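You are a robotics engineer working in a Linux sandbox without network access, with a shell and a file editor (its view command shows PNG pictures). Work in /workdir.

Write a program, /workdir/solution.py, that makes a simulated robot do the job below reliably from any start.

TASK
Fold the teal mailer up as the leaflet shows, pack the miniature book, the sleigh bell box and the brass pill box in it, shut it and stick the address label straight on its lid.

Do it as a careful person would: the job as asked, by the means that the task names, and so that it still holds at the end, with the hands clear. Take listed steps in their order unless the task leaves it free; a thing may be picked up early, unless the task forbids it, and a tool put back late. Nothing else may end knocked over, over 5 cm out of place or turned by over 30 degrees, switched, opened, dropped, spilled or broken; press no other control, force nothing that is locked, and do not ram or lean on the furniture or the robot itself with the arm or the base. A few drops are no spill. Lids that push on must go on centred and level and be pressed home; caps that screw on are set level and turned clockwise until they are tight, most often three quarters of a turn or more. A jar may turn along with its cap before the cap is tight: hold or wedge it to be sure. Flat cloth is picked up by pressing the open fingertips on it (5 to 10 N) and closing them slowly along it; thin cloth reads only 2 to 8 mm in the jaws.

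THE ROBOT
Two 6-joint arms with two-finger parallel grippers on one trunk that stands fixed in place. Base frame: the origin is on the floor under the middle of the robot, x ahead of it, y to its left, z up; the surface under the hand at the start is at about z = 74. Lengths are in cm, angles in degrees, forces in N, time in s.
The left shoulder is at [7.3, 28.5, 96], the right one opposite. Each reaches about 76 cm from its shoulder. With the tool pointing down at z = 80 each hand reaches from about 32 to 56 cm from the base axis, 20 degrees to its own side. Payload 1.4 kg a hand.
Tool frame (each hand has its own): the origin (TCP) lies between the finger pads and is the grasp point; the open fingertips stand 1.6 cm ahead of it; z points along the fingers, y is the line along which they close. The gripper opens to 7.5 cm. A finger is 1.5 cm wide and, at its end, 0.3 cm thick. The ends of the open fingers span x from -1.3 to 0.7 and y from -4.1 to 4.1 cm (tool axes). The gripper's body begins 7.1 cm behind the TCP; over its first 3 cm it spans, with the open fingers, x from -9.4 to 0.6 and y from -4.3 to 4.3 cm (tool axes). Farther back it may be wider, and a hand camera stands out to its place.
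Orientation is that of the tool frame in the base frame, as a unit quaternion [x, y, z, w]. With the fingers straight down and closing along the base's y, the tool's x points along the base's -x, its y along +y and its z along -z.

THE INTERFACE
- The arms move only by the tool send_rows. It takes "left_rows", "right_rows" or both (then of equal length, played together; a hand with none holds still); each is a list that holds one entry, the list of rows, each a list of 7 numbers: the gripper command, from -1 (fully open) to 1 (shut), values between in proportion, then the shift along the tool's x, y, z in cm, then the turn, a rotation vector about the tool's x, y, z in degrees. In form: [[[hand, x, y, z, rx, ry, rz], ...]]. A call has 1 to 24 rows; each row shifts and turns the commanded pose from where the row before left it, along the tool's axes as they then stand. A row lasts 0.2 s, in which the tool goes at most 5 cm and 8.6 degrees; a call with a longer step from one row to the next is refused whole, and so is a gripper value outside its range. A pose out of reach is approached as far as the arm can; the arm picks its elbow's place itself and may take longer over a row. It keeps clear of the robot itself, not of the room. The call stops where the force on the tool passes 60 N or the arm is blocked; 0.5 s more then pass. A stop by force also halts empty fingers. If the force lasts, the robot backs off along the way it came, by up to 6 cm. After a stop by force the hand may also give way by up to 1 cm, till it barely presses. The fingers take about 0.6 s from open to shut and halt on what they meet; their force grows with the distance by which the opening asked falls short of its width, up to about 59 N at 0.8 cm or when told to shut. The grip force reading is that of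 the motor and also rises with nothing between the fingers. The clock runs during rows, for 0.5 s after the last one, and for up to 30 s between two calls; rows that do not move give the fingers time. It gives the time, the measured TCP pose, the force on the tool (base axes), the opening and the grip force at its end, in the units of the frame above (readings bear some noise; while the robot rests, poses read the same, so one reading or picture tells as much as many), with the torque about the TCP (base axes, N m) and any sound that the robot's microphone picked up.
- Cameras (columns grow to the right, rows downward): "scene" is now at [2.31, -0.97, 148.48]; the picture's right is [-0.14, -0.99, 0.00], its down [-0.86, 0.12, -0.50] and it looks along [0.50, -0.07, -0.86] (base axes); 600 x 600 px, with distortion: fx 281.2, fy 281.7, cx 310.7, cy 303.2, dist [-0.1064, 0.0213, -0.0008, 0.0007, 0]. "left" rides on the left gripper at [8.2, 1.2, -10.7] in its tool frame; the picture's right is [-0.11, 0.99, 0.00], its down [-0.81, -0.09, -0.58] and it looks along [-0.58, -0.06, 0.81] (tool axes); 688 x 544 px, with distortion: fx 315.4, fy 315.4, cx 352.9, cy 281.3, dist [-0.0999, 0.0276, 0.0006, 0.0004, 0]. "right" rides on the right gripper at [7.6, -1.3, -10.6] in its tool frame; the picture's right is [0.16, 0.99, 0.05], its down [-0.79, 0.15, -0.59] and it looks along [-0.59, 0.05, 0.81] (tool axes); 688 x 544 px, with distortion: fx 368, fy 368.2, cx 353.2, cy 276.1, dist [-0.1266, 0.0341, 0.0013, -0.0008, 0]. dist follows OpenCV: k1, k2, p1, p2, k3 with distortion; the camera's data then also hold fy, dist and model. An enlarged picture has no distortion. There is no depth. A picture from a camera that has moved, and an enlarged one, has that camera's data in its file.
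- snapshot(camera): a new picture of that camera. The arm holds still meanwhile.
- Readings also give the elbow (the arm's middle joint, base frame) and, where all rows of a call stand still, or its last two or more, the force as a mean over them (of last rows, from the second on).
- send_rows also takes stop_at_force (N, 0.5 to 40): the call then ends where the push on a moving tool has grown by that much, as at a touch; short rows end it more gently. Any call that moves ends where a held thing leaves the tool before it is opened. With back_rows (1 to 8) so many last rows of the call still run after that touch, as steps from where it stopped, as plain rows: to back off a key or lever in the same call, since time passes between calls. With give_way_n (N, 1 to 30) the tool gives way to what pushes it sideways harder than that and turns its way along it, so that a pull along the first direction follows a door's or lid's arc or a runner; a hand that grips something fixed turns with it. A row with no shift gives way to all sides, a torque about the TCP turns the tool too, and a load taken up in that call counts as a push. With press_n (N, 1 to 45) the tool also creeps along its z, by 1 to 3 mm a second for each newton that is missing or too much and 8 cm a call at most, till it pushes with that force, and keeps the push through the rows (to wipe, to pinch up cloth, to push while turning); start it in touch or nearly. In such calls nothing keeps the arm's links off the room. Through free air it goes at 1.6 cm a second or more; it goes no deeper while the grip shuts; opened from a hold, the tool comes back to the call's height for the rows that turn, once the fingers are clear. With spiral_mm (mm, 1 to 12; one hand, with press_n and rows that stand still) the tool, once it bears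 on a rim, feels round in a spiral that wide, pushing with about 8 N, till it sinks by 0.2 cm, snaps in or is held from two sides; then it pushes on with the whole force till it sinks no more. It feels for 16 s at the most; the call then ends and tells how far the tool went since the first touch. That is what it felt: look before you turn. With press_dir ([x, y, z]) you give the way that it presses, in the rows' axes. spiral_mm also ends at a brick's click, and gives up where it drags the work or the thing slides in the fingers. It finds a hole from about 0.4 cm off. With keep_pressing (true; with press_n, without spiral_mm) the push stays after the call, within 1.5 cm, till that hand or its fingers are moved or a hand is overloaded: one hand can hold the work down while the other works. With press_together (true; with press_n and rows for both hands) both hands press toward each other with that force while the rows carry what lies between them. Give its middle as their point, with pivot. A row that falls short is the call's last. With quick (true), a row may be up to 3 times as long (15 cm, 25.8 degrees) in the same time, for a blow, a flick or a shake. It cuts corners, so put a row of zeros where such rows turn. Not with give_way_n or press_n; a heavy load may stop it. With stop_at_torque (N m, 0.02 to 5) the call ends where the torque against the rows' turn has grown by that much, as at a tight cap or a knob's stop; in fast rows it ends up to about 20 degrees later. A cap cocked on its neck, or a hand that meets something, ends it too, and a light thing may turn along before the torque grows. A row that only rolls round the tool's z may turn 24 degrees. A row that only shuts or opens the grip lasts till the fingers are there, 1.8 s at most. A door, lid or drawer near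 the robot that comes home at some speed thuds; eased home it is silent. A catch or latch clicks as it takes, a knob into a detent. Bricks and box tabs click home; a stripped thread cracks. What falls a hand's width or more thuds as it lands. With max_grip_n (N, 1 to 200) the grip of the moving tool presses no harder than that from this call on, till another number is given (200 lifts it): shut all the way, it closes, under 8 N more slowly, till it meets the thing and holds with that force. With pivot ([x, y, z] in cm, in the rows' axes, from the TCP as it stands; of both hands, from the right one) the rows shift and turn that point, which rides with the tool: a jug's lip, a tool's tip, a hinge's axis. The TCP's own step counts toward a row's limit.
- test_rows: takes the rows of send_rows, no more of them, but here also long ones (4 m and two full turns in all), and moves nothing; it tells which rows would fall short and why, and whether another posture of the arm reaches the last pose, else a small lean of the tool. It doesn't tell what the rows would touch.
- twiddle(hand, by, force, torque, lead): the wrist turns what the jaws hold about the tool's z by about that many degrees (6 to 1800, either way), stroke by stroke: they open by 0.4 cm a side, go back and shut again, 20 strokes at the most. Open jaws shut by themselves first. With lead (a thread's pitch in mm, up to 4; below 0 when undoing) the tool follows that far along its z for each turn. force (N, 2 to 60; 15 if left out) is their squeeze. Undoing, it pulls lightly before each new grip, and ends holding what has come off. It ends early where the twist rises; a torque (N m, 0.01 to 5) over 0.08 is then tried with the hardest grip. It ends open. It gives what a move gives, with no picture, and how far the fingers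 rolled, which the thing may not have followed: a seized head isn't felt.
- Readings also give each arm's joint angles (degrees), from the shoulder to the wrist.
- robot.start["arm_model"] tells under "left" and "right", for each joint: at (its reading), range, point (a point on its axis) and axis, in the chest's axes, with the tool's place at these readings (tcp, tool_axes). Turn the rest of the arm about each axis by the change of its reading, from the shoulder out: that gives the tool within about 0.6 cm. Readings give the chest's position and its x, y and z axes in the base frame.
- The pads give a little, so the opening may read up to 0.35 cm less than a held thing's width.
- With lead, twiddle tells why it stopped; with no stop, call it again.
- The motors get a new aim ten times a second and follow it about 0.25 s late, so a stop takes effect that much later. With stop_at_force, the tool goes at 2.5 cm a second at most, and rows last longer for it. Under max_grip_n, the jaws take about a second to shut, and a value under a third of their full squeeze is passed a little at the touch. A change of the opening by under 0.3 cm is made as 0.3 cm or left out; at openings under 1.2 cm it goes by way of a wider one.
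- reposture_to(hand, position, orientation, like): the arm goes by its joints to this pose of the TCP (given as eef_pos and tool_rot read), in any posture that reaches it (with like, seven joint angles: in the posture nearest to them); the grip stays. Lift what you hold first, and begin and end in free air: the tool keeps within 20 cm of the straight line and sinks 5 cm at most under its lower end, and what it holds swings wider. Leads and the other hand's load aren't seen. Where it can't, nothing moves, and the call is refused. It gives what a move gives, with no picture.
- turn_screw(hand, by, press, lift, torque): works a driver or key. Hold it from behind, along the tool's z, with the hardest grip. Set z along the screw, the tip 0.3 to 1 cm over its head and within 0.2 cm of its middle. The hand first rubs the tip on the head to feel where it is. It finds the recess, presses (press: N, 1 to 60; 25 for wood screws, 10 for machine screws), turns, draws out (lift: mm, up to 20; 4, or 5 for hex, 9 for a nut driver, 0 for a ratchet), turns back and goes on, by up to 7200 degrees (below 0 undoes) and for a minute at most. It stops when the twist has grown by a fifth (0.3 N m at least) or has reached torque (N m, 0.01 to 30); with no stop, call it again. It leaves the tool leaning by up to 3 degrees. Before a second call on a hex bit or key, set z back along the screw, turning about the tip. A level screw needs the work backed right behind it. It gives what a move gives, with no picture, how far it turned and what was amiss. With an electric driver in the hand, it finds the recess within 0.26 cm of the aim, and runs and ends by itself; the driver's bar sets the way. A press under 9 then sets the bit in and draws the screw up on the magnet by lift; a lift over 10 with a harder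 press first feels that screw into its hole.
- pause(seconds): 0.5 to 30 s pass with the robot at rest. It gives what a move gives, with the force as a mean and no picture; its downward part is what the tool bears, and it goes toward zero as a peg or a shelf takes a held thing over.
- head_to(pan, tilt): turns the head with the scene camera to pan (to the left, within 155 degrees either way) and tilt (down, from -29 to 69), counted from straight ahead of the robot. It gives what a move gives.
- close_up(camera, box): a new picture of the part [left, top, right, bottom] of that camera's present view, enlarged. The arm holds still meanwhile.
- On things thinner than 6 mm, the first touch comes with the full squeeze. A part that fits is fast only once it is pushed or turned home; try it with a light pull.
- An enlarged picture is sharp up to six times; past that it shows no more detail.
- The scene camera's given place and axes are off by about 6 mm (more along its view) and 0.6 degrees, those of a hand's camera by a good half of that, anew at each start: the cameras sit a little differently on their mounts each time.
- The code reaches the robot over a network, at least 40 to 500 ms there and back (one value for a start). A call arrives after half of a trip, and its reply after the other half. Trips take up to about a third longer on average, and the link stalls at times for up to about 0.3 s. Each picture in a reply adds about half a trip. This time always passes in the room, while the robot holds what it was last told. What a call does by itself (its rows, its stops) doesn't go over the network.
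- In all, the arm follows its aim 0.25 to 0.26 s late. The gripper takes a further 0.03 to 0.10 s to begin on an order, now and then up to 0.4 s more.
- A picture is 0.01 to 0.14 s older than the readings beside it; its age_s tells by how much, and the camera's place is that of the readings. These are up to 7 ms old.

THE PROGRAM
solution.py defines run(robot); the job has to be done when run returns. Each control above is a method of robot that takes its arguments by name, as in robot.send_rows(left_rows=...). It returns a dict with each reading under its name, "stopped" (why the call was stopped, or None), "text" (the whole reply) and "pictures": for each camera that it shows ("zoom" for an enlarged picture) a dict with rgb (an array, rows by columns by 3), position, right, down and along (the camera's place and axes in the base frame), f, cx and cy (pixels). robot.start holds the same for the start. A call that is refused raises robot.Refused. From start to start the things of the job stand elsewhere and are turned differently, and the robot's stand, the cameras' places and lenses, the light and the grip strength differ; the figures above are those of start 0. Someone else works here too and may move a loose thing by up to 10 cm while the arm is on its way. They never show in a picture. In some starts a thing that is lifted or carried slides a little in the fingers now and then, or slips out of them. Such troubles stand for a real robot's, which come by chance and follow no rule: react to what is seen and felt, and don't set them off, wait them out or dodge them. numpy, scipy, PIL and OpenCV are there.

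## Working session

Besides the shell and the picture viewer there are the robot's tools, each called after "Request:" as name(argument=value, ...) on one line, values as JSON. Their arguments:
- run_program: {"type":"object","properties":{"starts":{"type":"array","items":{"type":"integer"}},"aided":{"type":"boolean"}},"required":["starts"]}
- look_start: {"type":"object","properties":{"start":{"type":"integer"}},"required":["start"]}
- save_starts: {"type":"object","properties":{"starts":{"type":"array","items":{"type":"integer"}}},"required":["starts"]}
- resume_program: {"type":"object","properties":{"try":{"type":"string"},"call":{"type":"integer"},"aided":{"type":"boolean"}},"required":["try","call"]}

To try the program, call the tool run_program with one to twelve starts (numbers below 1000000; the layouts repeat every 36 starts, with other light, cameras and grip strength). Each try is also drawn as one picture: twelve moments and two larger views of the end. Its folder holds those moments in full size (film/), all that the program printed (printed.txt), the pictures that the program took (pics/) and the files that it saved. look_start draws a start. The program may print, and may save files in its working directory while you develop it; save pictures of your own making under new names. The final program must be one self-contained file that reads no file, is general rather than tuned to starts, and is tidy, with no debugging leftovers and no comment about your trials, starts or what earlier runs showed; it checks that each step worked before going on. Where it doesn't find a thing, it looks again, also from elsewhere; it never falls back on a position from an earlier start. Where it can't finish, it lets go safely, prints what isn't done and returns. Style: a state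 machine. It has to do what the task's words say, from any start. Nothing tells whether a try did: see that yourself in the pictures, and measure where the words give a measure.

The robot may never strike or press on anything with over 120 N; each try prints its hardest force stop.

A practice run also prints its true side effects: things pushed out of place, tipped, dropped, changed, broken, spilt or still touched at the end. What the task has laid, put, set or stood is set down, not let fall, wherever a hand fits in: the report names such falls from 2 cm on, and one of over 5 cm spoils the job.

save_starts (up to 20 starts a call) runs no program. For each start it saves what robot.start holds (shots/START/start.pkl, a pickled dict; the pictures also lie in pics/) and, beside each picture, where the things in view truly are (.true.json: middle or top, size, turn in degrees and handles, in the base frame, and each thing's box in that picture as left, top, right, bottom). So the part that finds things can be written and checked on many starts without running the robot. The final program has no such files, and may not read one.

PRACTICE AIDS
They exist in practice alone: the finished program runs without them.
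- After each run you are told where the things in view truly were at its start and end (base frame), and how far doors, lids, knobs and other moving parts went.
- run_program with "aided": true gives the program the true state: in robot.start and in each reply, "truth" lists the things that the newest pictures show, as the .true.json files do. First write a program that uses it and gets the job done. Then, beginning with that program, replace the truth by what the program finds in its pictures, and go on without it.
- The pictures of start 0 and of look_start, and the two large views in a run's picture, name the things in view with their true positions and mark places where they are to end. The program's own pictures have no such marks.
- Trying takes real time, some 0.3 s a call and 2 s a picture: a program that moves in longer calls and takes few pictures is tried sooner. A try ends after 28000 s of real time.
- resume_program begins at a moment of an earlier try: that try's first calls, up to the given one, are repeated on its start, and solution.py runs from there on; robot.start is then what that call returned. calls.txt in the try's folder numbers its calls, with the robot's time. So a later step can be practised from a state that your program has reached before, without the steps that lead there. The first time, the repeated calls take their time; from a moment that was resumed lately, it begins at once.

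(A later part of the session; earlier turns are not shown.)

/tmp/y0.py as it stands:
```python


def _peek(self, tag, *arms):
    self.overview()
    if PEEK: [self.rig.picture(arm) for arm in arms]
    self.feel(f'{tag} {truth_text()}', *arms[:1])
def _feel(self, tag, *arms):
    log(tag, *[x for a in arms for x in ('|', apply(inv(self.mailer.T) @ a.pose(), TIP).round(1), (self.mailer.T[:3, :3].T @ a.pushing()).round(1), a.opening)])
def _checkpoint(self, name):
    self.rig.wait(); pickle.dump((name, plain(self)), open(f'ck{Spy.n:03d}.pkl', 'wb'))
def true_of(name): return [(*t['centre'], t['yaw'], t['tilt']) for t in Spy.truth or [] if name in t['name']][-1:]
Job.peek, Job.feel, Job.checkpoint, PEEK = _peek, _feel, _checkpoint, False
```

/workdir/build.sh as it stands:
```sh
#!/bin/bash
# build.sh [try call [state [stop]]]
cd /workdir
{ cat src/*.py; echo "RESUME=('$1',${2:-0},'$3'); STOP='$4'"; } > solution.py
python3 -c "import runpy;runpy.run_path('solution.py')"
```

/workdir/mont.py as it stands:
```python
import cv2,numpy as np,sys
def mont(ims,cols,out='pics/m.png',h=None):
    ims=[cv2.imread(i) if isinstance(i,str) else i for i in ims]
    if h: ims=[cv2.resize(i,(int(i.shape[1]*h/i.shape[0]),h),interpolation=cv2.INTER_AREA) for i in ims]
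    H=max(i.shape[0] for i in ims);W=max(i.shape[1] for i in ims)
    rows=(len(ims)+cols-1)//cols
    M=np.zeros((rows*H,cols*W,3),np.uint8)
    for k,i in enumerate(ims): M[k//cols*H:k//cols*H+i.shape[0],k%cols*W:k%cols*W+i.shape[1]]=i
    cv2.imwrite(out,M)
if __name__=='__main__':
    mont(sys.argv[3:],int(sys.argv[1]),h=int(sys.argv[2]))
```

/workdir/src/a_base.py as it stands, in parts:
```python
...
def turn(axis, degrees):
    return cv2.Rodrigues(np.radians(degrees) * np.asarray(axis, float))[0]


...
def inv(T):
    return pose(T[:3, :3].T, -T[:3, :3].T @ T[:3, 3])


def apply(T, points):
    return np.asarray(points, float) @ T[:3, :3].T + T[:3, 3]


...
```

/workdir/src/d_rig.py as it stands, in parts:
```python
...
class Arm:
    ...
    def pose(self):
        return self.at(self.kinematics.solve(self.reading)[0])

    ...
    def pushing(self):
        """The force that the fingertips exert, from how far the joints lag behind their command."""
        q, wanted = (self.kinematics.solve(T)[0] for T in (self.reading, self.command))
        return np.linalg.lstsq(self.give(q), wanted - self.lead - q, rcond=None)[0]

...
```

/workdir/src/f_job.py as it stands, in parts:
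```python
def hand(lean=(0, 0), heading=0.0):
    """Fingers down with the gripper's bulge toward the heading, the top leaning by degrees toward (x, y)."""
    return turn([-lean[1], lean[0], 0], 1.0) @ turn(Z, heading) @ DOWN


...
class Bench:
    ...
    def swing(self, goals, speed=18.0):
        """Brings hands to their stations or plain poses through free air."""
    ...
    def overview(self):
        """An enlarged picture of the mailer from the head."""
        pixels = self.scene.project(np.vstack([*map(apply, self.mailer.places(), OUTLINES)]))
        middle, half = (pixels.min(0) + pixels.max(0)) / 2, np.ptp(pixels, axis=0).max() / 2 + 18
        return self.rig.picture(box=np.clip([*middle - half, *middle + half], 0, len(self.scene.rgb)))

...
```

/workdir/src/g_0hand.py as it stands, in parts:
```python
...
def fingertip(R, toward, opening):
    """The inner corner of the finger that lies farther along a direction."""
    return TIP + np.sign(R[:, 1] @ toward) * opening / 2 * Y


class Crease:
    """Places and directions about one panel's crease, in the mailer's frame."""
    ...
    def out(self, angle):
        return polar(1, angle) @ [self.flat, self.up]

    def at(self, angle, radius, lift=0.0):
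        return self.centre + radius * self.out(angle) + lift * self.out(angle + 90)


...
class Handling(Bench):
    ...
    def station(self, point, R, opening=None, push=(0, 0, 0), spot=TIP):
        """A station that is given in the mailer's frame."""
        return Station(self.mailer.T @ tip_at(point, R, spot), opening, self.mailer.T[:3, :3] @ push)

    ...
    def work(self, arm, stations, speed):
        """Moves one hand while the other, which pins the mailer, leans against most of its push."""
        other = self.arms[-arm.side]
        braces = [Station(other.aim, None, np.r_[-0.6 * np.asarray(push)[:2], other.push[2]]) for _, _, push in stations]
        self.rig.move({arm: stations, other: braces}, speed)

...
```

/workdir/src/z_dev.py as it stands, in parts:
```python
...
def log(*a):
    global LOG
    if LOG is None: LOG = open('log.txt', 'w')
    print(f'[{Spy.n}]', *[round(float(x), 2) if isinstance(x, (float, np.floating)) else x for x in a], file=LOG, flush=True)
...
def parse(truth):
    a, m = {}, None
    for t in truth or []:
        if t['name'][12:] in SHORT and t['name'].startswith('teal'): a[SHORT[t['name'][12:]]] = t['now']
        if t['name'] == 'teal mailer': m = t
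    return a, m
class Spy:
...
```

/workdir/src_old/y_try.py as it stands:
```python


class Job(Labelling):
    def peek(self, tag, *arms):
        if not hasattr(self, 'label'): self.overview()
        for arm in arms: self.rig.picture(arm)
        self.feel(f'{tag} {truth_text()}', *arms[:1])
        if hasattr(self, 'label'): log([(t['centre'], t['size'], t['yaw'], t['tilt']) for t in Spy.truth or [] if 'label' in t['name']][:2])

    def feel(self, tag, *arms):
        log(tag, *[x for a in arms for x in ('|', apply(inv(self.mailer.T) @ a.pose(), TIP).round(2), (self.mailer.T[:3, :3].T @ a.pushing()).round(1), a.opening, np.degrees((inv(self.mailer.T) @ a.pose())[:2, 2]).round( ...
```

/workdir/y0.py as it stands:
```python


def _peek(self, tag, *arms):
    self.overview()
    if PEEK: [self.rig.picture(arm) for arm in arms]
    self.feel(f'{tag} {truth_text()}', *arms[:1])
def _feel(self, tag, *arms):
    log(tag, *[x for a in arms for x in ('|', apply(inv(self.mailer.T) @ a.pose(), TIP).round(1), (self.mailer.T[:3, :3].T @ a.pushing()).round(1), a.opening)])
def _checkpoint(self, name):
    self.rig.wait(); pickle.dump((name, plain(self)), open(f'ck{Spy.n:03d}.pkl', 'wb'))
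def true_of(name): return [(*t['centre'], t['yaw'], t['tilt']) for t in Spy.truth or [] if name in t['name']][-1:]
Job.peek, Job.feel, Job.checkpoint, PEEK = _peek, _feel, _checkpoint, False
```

Request:
resume_program(try="073_start2", call=95, aided=true)

```text
start 2: the program ran to its end; ended at 212 s after 63 calls; force stops 0; side effects: order box is still touched; picture: runs/076_start2/film.png
truly, at the start (base frame, cm): teal mailer middle [29.7, -0.2, 73.2], turned -109.0 degrees; miniature book middle [26.6, -33.2, 74.5], turned 117.0 degrees; teal mailer inside top [30.1, -0.3, 73.4], turned -109.0 degrees; sleigh bell box middle [34.2, -44.3, 74.7], turned 20.0 degrees; brass pill box middle [31.0, -38.3, 74.5], turned 173.0 degrees; address label middle [25.1, 30.8, 80.6], turned -85.0 degrees; mailing carton left flap middle [45.9, 33.9, 82.4], turned to 7.0 degrees (shut -90.0, open 60.0); mailing carton back flap middle [52.7, 42.2, 82.9], turned to 4.0 degrees (shut -90.0, open 60.0); order tray middle [30.2, -38.5, 73.7], turned -162.0 degrees; label feeder middle [28.8, 31.1, 76.8], turned -85.0 degrees; mailing carton front flap middle [55.7, 29.6, 82.9], turned to 6.0 degrees (shut -90.0, open 60.0); mailing carton middle [54.2, 35.9, 76.2], turned 13.0 degrees; mailing carton right flap middle [62.5, 37.9, 82.4], turned to 5.0 degrees (shut -90.0, open 60.0); teal mailer right inner wall middle [23.3, -19.0, 73.2], turned to 0.0 degrees (shut 90.0, open 0.0); teal mailer right back ear middle [34.3, -14.5, 73.2], turned to 0.0 degrees (shut 90.0, open 0.0); teal mailer right wall top middle [24.4, -15.8, 73.2], turned to 0.0 degrees (shut 90.0, open 0.0)
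truly, at the end (base frame, cm): teal mailer middle [40.3, -3.7, 73.2], turned -91.0 degrees; miniature book middle [26.7, -33.2, 74.5], turned 117.0 degrees; teal mailer inside top [40.7, -3.7, 73.4], turned -91.0 degrees; address label middle [25.1, 30.8, 80.6], turned -85.0 degrees; teal mailer back wall middle [49.4, -3.8, 73.3], turned to 0.0 degrees (shut 90.0, open 0.0); teal mailer front wall middle [31.3, -3.6, 73.2], turned to -0.0 degrees (shut 90.0, open 0.0); teal mailer right front ear middle [31.3, -15.7, 73.3], turned to 0.0 degrees (shut 90.0, open 0.0); teal mailer left back ear middle [49.4, 8.4, 73.3], turned to 0.0 degrees (shut 90.0, open 0.0); teal mailer right back ear middle [49.1, -15.9, 73.3], turned to 0.1 degrees (shut 90.0, open 0.0); teal mailer left outer wall middle [40.5, 9.3, 73.3], turned to 0.1 degrees (shut 90.0, open 0.0); teal mailer lid middle [58.3, -3.9, 73.3], turned to -0.0 degrees (shut 90.0, open 0.0); teal mailer right outer wall middle [40.2, -16.7, 73.3], turned to 0.1 degrees (shut 90.0, open 0.0); teal mailer left front ear middle [31.5, 8.5, 73.3], turned to 0.0 degrees (shut 90.0, open 0.0); teal mailer left wall top middle [40.5, 12.8, 73.3], turned to -0.0 degrees (shut 90.0, open 0.0); teal mailer left lid wing middle [58.5, 7.2, 73.3], turned to 0.0 degrees (shut 90.0, open 0.0); teal mailer right lid wing middle [58.2, -14.9, 73.3], turned to 0.0 degrees (shut 90.0, open 0.0)
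truly, parts that move: mailing carton left flap turns from -90 (shut) to 60 (open) degrees: 7 at the start, 7 to 7 on the way, 7 at the end; mailing carton back flap turns from -90 (shut) to 60 (open) degrees: 4 at the start, 4 to 4 on the way, 4 at the end; mailing carton front flap turns from -90 (shut) to 60 (open) degrees: 6 at the start, 6 to 6 on the way, 6 at the end; mailing carton right flap turns from -90 (shut) to 60 (open) degrees: 5 at the start, 5 to 5 on the way, 5 at the end; teal mailer right inner wall turns from 90 (shut) to 0 (open) degrees: 0 at the start, 0 to 0 on the way, 0 at the end; teal mailer right back ear turns from 90 (shut) to 0 (open) degrees: 0 at the start, 0 to 0.1 on the way, 0.1 at the end; teal mailer right wall top turns from 90 (shut) to 0 (open) degrees: 0 at the start, 0 to 0 on the way, 0 at the end; teal mailer left inner wall turns from 90 (shut) to 0 (open) degrees: 0 at the start, 0 to 0 on the way, -0 at the end
```

```bash
cd /workdir && ./lg 60 150 | grep "^\["; ls runs/076*/*_r.jpg
```

```text
[95] STATE raise the front wall 
[96] LOOK [40.3 -4.3] -91.0 front=-1 433/442 | true  @40.1,-3.6,-91
[98] LOOK [40.3 -4.3] -91.0  342/351 | true  @40.1,-3.6,-91
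[100] --- 0 10
[104] 0 -0.0 [-11.4    0.05] [-1.  11.  -2.6]
[107] 2 1.2 [-11.38   0.22] [-0.4 10.9 -1. ]
[109] 4 2.5 [-11.37   0.37] [-0.3 10.7 -0.6]
[111] 6 4.1 [-11.36   0.56] [-0.3 10.8 -0.5]
[114] 8 5.2 [-11.33   0.66] [-0.  10.7  0.3]
[116] 8 5.2 [-11.33   0.65] [ 0.  10.7  0.4]
[118] 10 7.2 [-11.3    0.88] [-0.1 10.9 -0. ]
[120] 12 8.6 [-11.27   1.03] [ 0.1 10.8  0.4]
[122] 14 10.5 [-11.22   1.24] [ 0.1 11.   0.2]
[124] 14 10.5 [-11.24   1.22] [ 0.  11.1  0.2]
[125] --- 14 10
[129] 0 -0.0 [-11.28   0.12] [-1.6 12.4 -4.8]
[132] 2 0.1 [-11.27   0.17] [-0.9 10.9 -1.3]
[134] 4 1.2 [-11.24   0.29] [-0.8 10.6 -0.4]
[136] 6 2.9 [-11.28   0.5 ] [-0.9 10.9 -1. ]
[139] 8 4.2 [-11.23   0.64] [-0.6 10.9 -0.2]
[141] 8 4.2 [-11.23   0.63] [-0.7 10.8 -0.1]
[143] 10 5.6 [-11.24   0.8 ] [-0.6 10.9 -0.1]
[145] 12 7.5 [-11.19   1.03] [-0.7 11.  -0.5]
[147] 14 8.8 [-11.17   1.16] [-0.6 10.9  0. ]
[149] 14 8.8 [-11.17   1.16] [-0.6 10.9  0. ]
[150] --- 4 6
[154] 0 -0.0 [-7.9   1.05] [ 0.2 -0.2  1.6]
[157] 2 -0.0 [-7.59  1.79] [-0.2  0.3 -0.6]
[158] Traceback (most recent call last):
runs/076_start2/p105_r.jpg
runs/076_start2/p112_r.jpg
runs/076_start2/p130_r.jpg
runs/076_start2/p137_r.jpg
runs/076_start2/p155_r.jpg
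```

```bash
cd /workdir && python3 - <<'E'
import cv2
from mont import mont
mont([cv2.resize(cv2.imread(f'runs/076_start2/p{n}_r.jpg')[130:400,230:560],None,fx=1.4,fy=1.4) for n in (105,112,155)],3)
E
cp y0.py src/y_try.py && cat >> src/y_try.py <<'E'
def _pry(self, arm, crease, length, leaning, force, angle):
    low = crease.centre * [1, 1, 0] - 0.1 * Z
    def edge(out, up, inward=0.0, down=0.0):
        return self.station(low + out * crease.flat + up * Z, R, 3.0, -inward * crease.flat - down * Z, spot)
    def lifted(a, out, share):
        push = share * (min(3, 0.2 * a) * crease.out(a + 90) - thrust * crease.out(a))
        return self.station(crease.at(a, out, -0.12), R, 3.0, push, spot)
    def show(t):
        self.overview(); log(t, parse(Spy.truth)[0].get('front'), apply(inv(self.mailer.T) @ arm.pose(), spot)[1:], (self.mailer.T[:3, :3].T @ arm.pushing()).round(1))
    for lean, thrust in ((4, 6), (0, 10)):
        R = leaning(lean); log('---', lean, thrust)
        spot, radius = fingertip(R, crease.flat, 3.0), length - 0.06 * thrust
        self.swing({arm: edge(length + 1.0, 4.0)})
        self.work(arm, [edge(length + 0.7, 0.4), edge(length + 0.6, 0, 0, 1)], 3); show('d')
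        for a in ((length, 0, 1, 1), (length - 0.1, 0, 3, 2), (radius, 0, thrust, 2.4), (radius, 0, thrust, 1.2), (radius, 0, thrust, 0)):
            self.work(arm, [edge(*a)], 3); show(a[2:])
        for a in (4, 8, 12, 16, 19, 22, 25, 28, 32, 36):
            if arm.pushing()[0] < 2: break
            self.work(arm, [lifted(a, radius, 1)], 0.8); show(a)
        self.work(arm, [lifted(5, length, 0.3), lifted(5, length + 1.5, 0)], 3)
    1/0
Job.pry = _pry
E
./build.sh 073_start2 95 '' ''
```

```text
(no output)
```

Request:
resume_program(try="073_start2", call=95, aided=true)

```text
start 2: the program ran to its end; ended at 196 s after 51 calls; force stops 0; side effects: order box is still touched; picture: runs/077_start2/film.png
truly, at the start (base frame, cm): teal mailer middle [29.7, -0.2, 73.2], turned -109.0 degrees; miniature book middle [26.6, -33.2, 74.5], turned 117.0 degrees; teal mailer inside top [30.1, -0.3, 73.4], turned -109.0 degrees; sleigh bell box middle [34.2, -44.3, 74.7], turned 20.0 degrees; brass pill box middle [31.0, -38.3, 74.5], turned 173.0 degrees; address label middle [25.1, 30.8, 80.6], turned -85.0 degrees; mailing carton left flap middle [45.9, 33.9, 82.4], turned to 7.0 degrees (shut -90.0, open 60.0); mailing carton back flap middle [52.7, 42.2, 82.9], turned to 4.0 degrees (shut -90.0, open 60.0); order tray middle [30.2, -38.5, 73.7], turned -162.0 degrees; label feeder middle [28.8, 31.1, 76.8], turned -85.0 degrees; mailing carton front flap middle [55.7, 29.6, 82.9], turned to 6.0 degrees (shut -90.0, open 60.0); mailing carton middle [54.2, 35.9, 76.2], turned 13.0 degrees; mailing carton right flap middle [62.5, 37.9, 82.4], turned to 5.0 degrees (shut -90.0, open 60.0); teal mailer right inner wall middle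 [23.3, -19.0, 73.2], turned to 0.0 degrees (shut 90.0, open 0.0); teal mailer right back ear middle [34.3, -14.5, 73.2], turned to 0.0 degrees (shut 90.0, open 0.0); teal mailer right wall top middle [24.4, -15.8, 73.2], turned to 0.0 degrees (shut 90.0, open 0.0)
truly, at the end (base frame, cm): teal mailer middle [40.1, -3.6, 73.2], turned -91.0 degrees; miniature book middle [26.7, -33.2, 74.5], turned 117.0 degrees; teal mailer inside top [40.5, -3.6, 73.4], turned -91.0 degrees; address label middle [25.1, 30.8, 80.6], turned -85.0 degrees; teal mailer back wall middle [49.2, -3.8, 73.3], turned to 0.0 degrees (shut 90.0, open 0.0); teal mailer front wall middle [31.1, -3.5, 73.3], turned to 0.0 degrees (shut 90.0, open 0.0); teal mailer right front ear middle [31.0, -15.6, 73.3], turned to 0.0 degrees (shut 90.0, open 0.0); teal mailer left back ear middle [49.2, 8.4, 73.3], turned to 0.0 degrees (shut 90.0, open 0.0); teal mailer right back ear middle [48.9, -15.9, 73.3], turned to 0.0 degrees (shut 90.0, open 0.0); teal mailer left outer wall middle [40.3, 9.4, 73.3], turned to 0.0 degrees (shut 90.0, open 0.0); teal mailer lid middle [58.1, -3.9, 73.3], turned to -0.0 degrees (shut 90.0, open 0.0); teal mailer right outer wall middle [39.9, -16.6, 73.3], turned to 0.1 degrees (shut 90.0, open 0.0); teal mailer left front ear middle [31.4, 8.6, 73.3], turned to 0.0 degrees (shut 90.0, open 0.0); teal mailer left wall top middle [40.4, 12.9, 73.3], turned to -0.0 degrees (shut 90.0, open 0.0); teal mailer right wall top middle [39.9, -20.1, 73.3], turned to 0.0 degrees (shut 90.0, open 0.0); teal mailer left lid wing middle [58.3, 7.1, 73.3], turned to 0.0 degrees (shut 90.0, open 0.0)
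truly, parts that move: mailing carton left flap turns from -90 (shut) to 60 (open) degrees: 7 at the start, 7 to 7 on the way, 7 at the end; mailing carton back flap turns from -90 (shut) to 60 (open) degrees: 4 at the start, 4 to 4 on the way, 4 at the end; mailing carton front flap turns from -90 (shut) to 60 (open) degrees: 6 at the start, 6 to 6 on the way, 6 at the end; mailing carton right flap turns from -90 (shut) to 60 (open) degrees: 5 at the start, 5 to 5 on the way, 5 at the end; teal mailer right inner wall turns from 90 (shut) to 0 (open) degrees: 0 at the start, 0 to 0 on the way, 0 at the end; teal mailer right back ear turns from 90 (shut) to 0 (open) degrees: 0 at the start, 0 to 0 on the way, 0 at the end; teal mailer right wall top turns from 90 (shut) to 0 (open) degrees: 0 at the start, 0 to 0 on the way, 0 at the end; teal mailer right front ear turns from 90 (shut) to 0 (open) degrees: 0 at the start, 0 to 0 on the way, 0 at the end
```

```bash
cd /workdir && ./lg 60 150 | grep "^\[" | tail -n +4
```

```text
[100] --- 4 6
[103] d 0.0 [-13.06  -0.04] [-0.7  0.8 -2.8]
[105] (1, 1) 0.0 [-12.73  -0.04] [-1.   2.9 -4. ]
[107] (3, 2) 0.0 [-12.64  -0.03] [-0.7  5.1 -5. ]
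[109] (6, 2.4) -0.0 [-11.65  -0.01] [-0.5  6.4 -3.7]
[111] (6, 1.2) 0.0 [-11.64   0.02] [-0.8  6.5 -2.9]
[113] (6, 0) 0.0 [-11.62   0.03] [-0.8  6.6 -1.8]
[115] 4 3.4 [-11.6    0.45] [-0.5  6.2 -0. ]
[117] 8 7.6 [-11.53   0.89] [-0.6  6.3  0.2]
[119] 12 0.1 [-7.6   3.28] [-0.6  2.1 -2.8]
[121] 16 0.1 [-7.25  3.67] [-0.5  1.2 -1.6]
[122] --- 0 10
[125] d 0.1 [-12.99  -0.04] [-0.3  0.3 -2.3]
[127] (1, 1) -0.0 [-12.27  -0.01] [-0.8  1.5 -2.7]
[129] (3, 2) 0.0 [-11.79  -0.03] [-0.7  2.8 -2.7]
[131] (10, 2.4) 0.0 [-11.43   0.02] [-0.7  9.5 -3.7]
[133] (10, 1.2) 0.3 [-11.44   0.07] [-0.8 10.5 -3.3]
[135] (10, 0) 0.6 [-11.41   0.13] [-1.  10.7 -2.7]
[137] 4 3.9 [-11.39   0.52] [-0.7 10.4 -1.3]
[139] 8 7.2 [-11.35   0.89] [-0.6 10.3 -0.9]
[141] 12 9.3 [-11.3    1.12] [-0.3 10.2  0.7]
[143] 16 12.8 [-11.22   1.49] [-0.2 10.4  0.6]
[145] 19 0.0 [-4.9   4.41] [ 0.   2.  -1.7]
[146] Traceback (most recent call last):
```

View /workdir/pics/m.png

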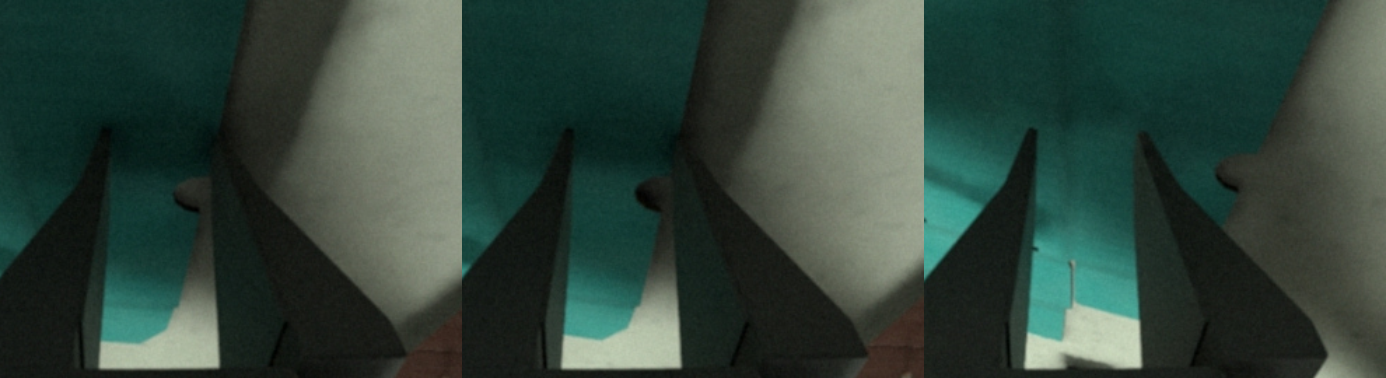

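```bash
cd /workdir && cp y0.py src/y_try.py && cat >> src/y_try.py <<'E'
def _pry(self, arm, crease, length, leaning, force, angle):
    crease = Crease("front", {}, 5.0)
    low = crease.centre * [1, 1, 0] - 0.1 * Z
    def edge(out, up, inward=0.0, down=0.0):
        return self.station(low + out * crease.flat + up * Z, R, 3.0, -inward * crease.flat - down * Z, spot)
    def lifted(a, out, share, R):
        push = share * (min(4, 0.27 * a) * crease.out(a + 90) - thrust * crease.out(a))
        return self.station(crease.at(a, out, -0.12), R, 3.0, push, spot)
    def show(t):
        if not hasattr(self, 'dry'): self.overview(); log(t, parse(Spy.truth)[0].get('front'), apply(inv(self.mailer.T) @ arm.pose(), spot), (self.mailer.T[:3, :3].T @ arm.pushing()).round(1))
    def held(tilt, yaw, lean): return turn(Z, yaw) @ turn(X, lean) @ turn(Y, tilt) @ hand((0, 0), 180)
    for thrust in (7, 7):
        R = held(-4, -12, 6); log('---', thrust)
        spot, radius = fingertip(R, crease.flat, 3.0) - 0.35 * X, length - 0.06 * thrust
        self.swing({arm: edge(length + 1.0, 4.0)})
        self.work(arm, [edge(length + 0.6, 0.4), edge(length + 0.4, 0.1, 0, 0.5)], 3); show('d')
        self.work(arm, [edge(length - 0.2, 0.05, 1.5, d) for d in (0.5, 0, 1.5, 0, 1.5, 0, 2)], 1.5); show('e')
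        self.work(arm, [edge(radius, 0, thrust, down) for down in np.linspace(3, 0, 6)], 3); show('p')
        self.work(arm, [lifted(5, radius, 1, R)], 0.8); show(5)
        for o in ((10, -12, 6), (25, -12, 6), (25, 6, 10)):
            R = held(*o); self.work(arm, [lifted(6, radius, 1, R)], 1); show(o)
        for a in (10, 13, 16, 20, 26, 34):
            if arm.pushing()[0] < 2: break
            self.work(arm, [lifted(a, radius, 1, R)], 0.8); show(a)
        self.work(arm, [lifted(18, length, 0.3, R), lifted(18, length + 1.5, 0, R)], 3)
        if a == 34: break
    if not hasattr(self, 'dry'): 1/0
Job.pry = _pry
E
./build.sh 073_start2 95 '' ''; python3 grid.py front "[(39,-8,-90),(40,-4,-90),(42,14,-90)]"
```

```text
(no output)
```

Request:
resume_program(try="073_start2", call=95, aided=true)

```text
start 2: the program ran to its end; ended at 197 s after 37 calls; force stops 0; side effects: order box is still touched; picture: runs/078_start2/film.png
truly, at the start (base frame, cm): teal mailer middle [29.7, -0.2, 73.2], turned -109.0 degrees; miniature book middle [26.6, -33.2, 74.5], turned 117.0 degrees; teal mailer inside top [30.1, -0.3, 73.4], turned -109.0 degrees; sleigh bell box middle [34.2, -44.3, 74.7], turned 20.0 degrees; brass pill box middle [31.0, -38.3, 74.5], turned 173.0 degrees; address label middle [25.1, 30.8, 80.6], turned -85.0 degrees; mailing carton left flap middle [45.9, 33.9, 82.4], turned to 7.0 degrees (shut -90.0, open 60.0); mailing carton back flap middle [52.7, 42.2, 82.9], turned to 4.0 degrees (shut -90.0, open 60.0); order tray middle [30.2, -38.5, 73.7], turned -162.0 degrees; label feeder middle [28.8, 31.1, 76.8], turned -85.0 degrees; mailing carton front flap middle [55.7, 29.6, 82.9], turned to 6.0 degrees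 (shut -90.0, open 60.0); mailing carton middle [54.2, 35.9, 76.2], turned 13.0 degrees; mailing carton right flap middle [62.5, 37.9, 82.4], turned to 5.0 degrees (shut -90.0, open 60.0); teal mailer right inner wall middle [23.3, -19.0, 73.2], turned to 0.0 degrees (shut 90.0, open 0.0); teal mailer right back ear middle [34.3, -14.5, 73.2], turned to 0.0 degrees (shut 90.0, open 0.0); teal mailer right wall top middle [24.4, -15.8, 73.2], turned to 0.0 degrees (shut 90.0, open 0.0)
truly, at the end (base frame, cm): teal mailer middle [40.1, -3.6, 73.2], turned -91.0 degrees; miniature book middle [26.7, -33.2, 74.5], turned 117.0 degrees; teal mailer inside top [40.5, -3.6, 73.4], turned -91.0 degrees; sleigh bell box middle [34.2, -44.3, 74.7], turned 20.0 degrees; brass pill box middle [31.0, -38.3, 74.5], turned 172.0 degrees; address label middle [25.1, 30.8, 80.6], turned -85.0 degrees; teal mailer back wall middle [49.2, -3.8, 73.2], turned to 0.0 degrees (shut 90.0, open 0.0); teal mailer front wall middle [31.1, -3.5, 73.3], turned to 0.3 degrees (shut 90.0, open 0.0); teal mailer right front ear middle [31.0, -15.6, 73.3], turned to 0.0 degrees (shut 90.0, open 0.0); teal mailer left back ear middle [49.2, 8.4, 73.3], turned to 0.0 degrees (shut 90.0, open 0.0); teal mailer right back ear middle [48.8, -15.9, 73.3], turned to 0.0 degrees (shut 90.0, open 0.0); teal mailer left outer wall middle [40.3, 9.4, 73.3], turned to 0.0 degrees (shut 90.0, open 0.0); teal mailer lid middle [58.1, -3.9, 73.2], turned to -0.0 degrees (shut 90.0, open 0.0); teal mailer right outer wall middle [39.9, -16.6, 73.3], turned to 0.1 degrees (shut 90.0, open 0.0); teal mailer right wall top middle [39.9, -20.1, 73.3], turned to 0.0 degrees (shut 90.0, open 0.0); teal mailer left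 wall top middle [40.4, 12.9, 73.3], turned to -0.0 degrees (shut 90.0, open 0.0)
truly, parts that move: mailing carton left flap turns from -90 (shut) to 60 (open) degrees: 7 at the start, 7 to 7 on the way, 7 at the end; mailing carton back flap turns from -90 (shut) to 60 (open) degrees: 4 at the start, 4 to 4 on the way, 4 at the end; mailing carton front flap turns from -90 (shut) to 60 (open) degrees: 6 at the start, 6 to 6 on the way, 6 at the end; mailing carton right flap turns from -90 (shut) to 60 (open) degrees: 5 at the start, 5 to 5 on the way, 5 at the end; teal mailer right inner wall turns from 90 (shut) to 0 (open) degrees: 0 at the start, 0 to 0 on the way, 0 at the end; teal mailer right back ear turns from 90 (shut) to 0 (open) degrees: 0 at the start, 0 to 0 on the way, 0 at the end; teal mailer right wall top turns from 90 (shut) to 0 (open) degrees: 0 at the start, 0 to 0 on the way, 0 at the end; teal mailer right front ear turns from 90 (shut) to 0 (open) degrees: 0 at the start, 0 to 0 on the way, 0 at the end
```

```bash
cd /workdir && ./lg 60 150 | grep "^\[" | tail -n +4
```

```text
[100] --- 7
[103] d 0.0 [  5.01 -12.72  -0.04] [-0.4  0.3 -0.8]
[105] e -0.0 [  4.84 -11.93  -0.12] [ 0.   1.8 -1.9]
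[107] p 0.8 [  4.91 -11.66   0.03] [ 0.1  7.2 -0.9]
[109] 5 4.7 [  4.89 -11.63   0.52] [0.  7.2 0.7]
[111] (10, -12, 6) 0.2 [ 3.53 -7.93  2.01] [ 0.3  2.3 -1.2]
[113] (25, -12, 6) 0.2 [ 3.26 -6.5   3.03] [-0.9  0.7 -1.4]
[115] (25, 6, 10) 0.2 [ 3.3  -6.34  3.04] [-0.2  0.3 -0.7]
[116] --- 7
[119] d 0.2 [  5.07 -12.81  -0.09] [-0.2  0.2 -0.1]
[121] e -0.0 [  5.01 -11.9   -0.11] [-0.   1.6 -1.6]
[123] p 0.0 [  5.08 -11.68  -0.05] [-0.3  7.1 -0.5]
[125] 5 5.7 [  5.05 -11.64   0.61] [-0.3  7.3 -0. ]
[127] (10, -12, 6) 0.3 [ 3.82 -8.54  1.56] [0.1 2.3 0.7]
[129] (25, -12, 6) 0.3 [ 3.18 -6.46  3.12] [-1.   1.3 -2. ]
[131] (25, 6, 10) 0.3 [ 3.25 -6.38  3.08] [-0.7  0.8 -1.4]
[132] Traceback (most recent call last):
```

```bash
cd /workdir && cp y0.py src/y_try.py && wc -l src/*.py && cat build.sh && cat src/y_try.py && cat src/z_dev.py
```

```text
    46 src/a_base.py
    50 src/b_arm.py
   113 src/c_model.py
   292 src/d_rig.py
   365 src/e_vision.py
   179 src/f_job.py
   192 src/g_0hand.py
   259 src/g_fold.py
   111 src/h_pack.py
   140 src/i_lid.py
   126 src/j_label.py
    78 src/k_main.py
    12 src/y_try.py
    69 src/z_dev.py
  2032 total
#!/bin/bash
# build.sh [try call [state [stop]]]
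cd /workdir
{ cat src/*.py; echo "RESUME=('$1',${2:-0},'$3'); STOP='$4'"; } > solution.py
python3 -c "import runpy;runpy.run_path('solution.py')"


def _peek(self, tag, *arms):
    self.overview()
    if PEEK: [self.rig.picture(arm) for arm in arms]
    self.feel(f'{tag} {truth_text()}', *arms[:1])
def _feel(self, tag, *arms):
    log(tag, *[x for a in arms for x in ('|', apply(inv(self.mailer.T) @ a.pose(), TIP).round(1), (self.mailer.T[:3, :3].T @ a.pushing()).round(1), a.opening)])
def _checkpoint(self, name):
    self.rig.wait(); pickle.dump((name, plain(self)), open(f'ck{Spy.n:03d}.pkl', 'wb'))
def true_of(name): return [(*t['centre'], t['yaw'], t['tilt']) for t in Spy.truth or [] if name in t['name']][-1:]
Job.peek, Job.feel, Job.checkpoint, PEEK = _peek, _feel, _checkpoint, False


import pickle, traceback, time, glob
np.set_printoptions(precision=2, suppress=True, linewidth=220)
LOG = None
def log(*a):
    global LOG
    if LOG is None: LOG = open('log.txt', 'w')
    print(f'[{Spy.n}]', *[round(float(x), 2) if isinstance(x, (float, np.floating)) else x for x in a], file=LOG, flush=True)
SHORT = {'front wall': 'front', 'back wall': 'back', 'lid': 'lid', 'tuck flap': 'tuck'}
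for _w, _s in (('left', -1), ('right', 1)):
    SHORT.update({f'{_w} outer wall': ('outer', _s), f'{_w} wall top': ('top', _s), f'{_w} inner wall': ('inner', _s), f'{_w} front ear': ('front ear', _s), f'{_w} back ear': ('back ear', _s), f'{_w} lid wing': ('wing', _s)})
def nm(n): return n if isinstance(n, str) else {'outer': 'O', 'top': 'T', 'inner': 'I', 'front ear': 'FE', 'back ear': 'BE', 'wing': 'W'}[n[0]] + 'l r'[n[1] + 1]
def fmt(a, least=.9): return ' '.join(f'{nm(n)}={a[n]:.0f}' for n in NAMES if n in a and abs(a[n]) > least)
def truth_text():
    a, m = parse(Spy.truth)
    return fmt({k: v for k, v in a.items() if abs(v - 90) > 6 or k in ('lid', 'tuck') or k[0] == 'wing'}, 2.5) + (f" @{m['centre'][0]},{m['centre'][1]},{m['yaw']:.0f}" + f" tilt{m['tilt']}" * (m['tilt'] > 0) if m else '')
def parse(truth):
    a, m = {}, None
    for t in truth or []:
        if t['name'][12:] in SHORT and t['name'].startswith('teal'): a[SHORT[t['name'][12:]]] = t['now']
        if t['name'] == 'teal mailer': m = t
    return a, m
class Spy:
    n = 0; truth = None; still = False
    def __init__(s, robot): s.r = robot; s.start = robot.start; s.Refused = robot.Refused
    def __getattr__(s, name):
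        def f(**k):
            r = getattr(s.r, name)(**k); Spy.n += 1
            if r['pictures']:
                Spy.truth = (Spy.truth if Spy.still else []) + (r.get('truth') or [])
            Spy.still = bool(r['pictures'])
            extra = [l for l in r['text'].splitlines() if not l.startswith(('left_', 'right_', 'clock', 'chest', 'head pan', 'left joints allow', 'right joints allow'))]
            if extra and not r['pictures']: log('TEXT', extra)
            return r
        return f
_pic = Rig.picture
def _picture(self, arm=None, box=None):
    p = _pic(self, arm, box); tag = f'p{Spy.n:03d}_{arm.name[0] if arm else "s"}'
    cv2.imwrite(tag + '.jpg', p.rgb[..., ::-1], [cv2.IMWRITE_JPEG_QUALITY, 97, cv2.IMWRITE_JPEG_SAMPLING_FACTOR, cv2.IMWRITE_JPEG_SAMPLING_FACTOR_444])
    m = JOB.mailer
    pickle.dump(dict(T=p.T, focal=p.focal, centre=p.centre, dist=p.dist, hidden=cv2.imencode('.png', p.hidden)[1], truth=Spy.truth, M=m and (m.T, dict(m.angles)), hands={a.side: (a.pose(), a.opening) for a in self.arms.values()}), open(tag + '.pk', 'wb'))
    return p
Rig.picture = _picture
def plain(o):
    if type(o).__module__ == Arm.__module__ and not isinstance(o, type): return {'__c': type(o).__name__, **{k: plain(v) for k, v in vars(o).items() if k not in ('robot', 'teal', 'arm', 'arms')}}
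    return o
def unplain(d):
    if isinstance(d, dict) and '__c' in d:
        o = object.__new__(globals()[d['__c']]); vars(o).update({k: unplain(v) for k, v in d.items() if k != '__c'}); return o
    return d
def restore(path, robot):
    state, d = pickle.load(open(path, 'rb')); job = unplain(d)
    job.arms = job.rig.arms = {-1: job.rig.left, 1: job.rig.right}; job.rig.robot = robot; vars(job.rig).setdefault('clicks', 0)
    return state, job
def run(robot):
    global JOB
    robot = Spy(robot)
    if robot.start.get('clock', 1) > 0:
        state, job = restore(f'/workdir/runs/{RESUME[0]}/ck{RESUME[1]:03d}.pkl', robot); Spy.n = RESUME[1]; state = RESUME[2] or state
    else:
        state, job = None, Job(robot)
    JOB = job
    full = lambda n: n and next(k for k in job.states() if n in k)
    try:
        job.run(full(state), full(STOP) or None)
        log('END cpu', time.process_time())
    except Exception:
        log('\n'.join(l for l in traceback.format_exc().splitlines() if l.strip(' ~^'))[-700:])
```

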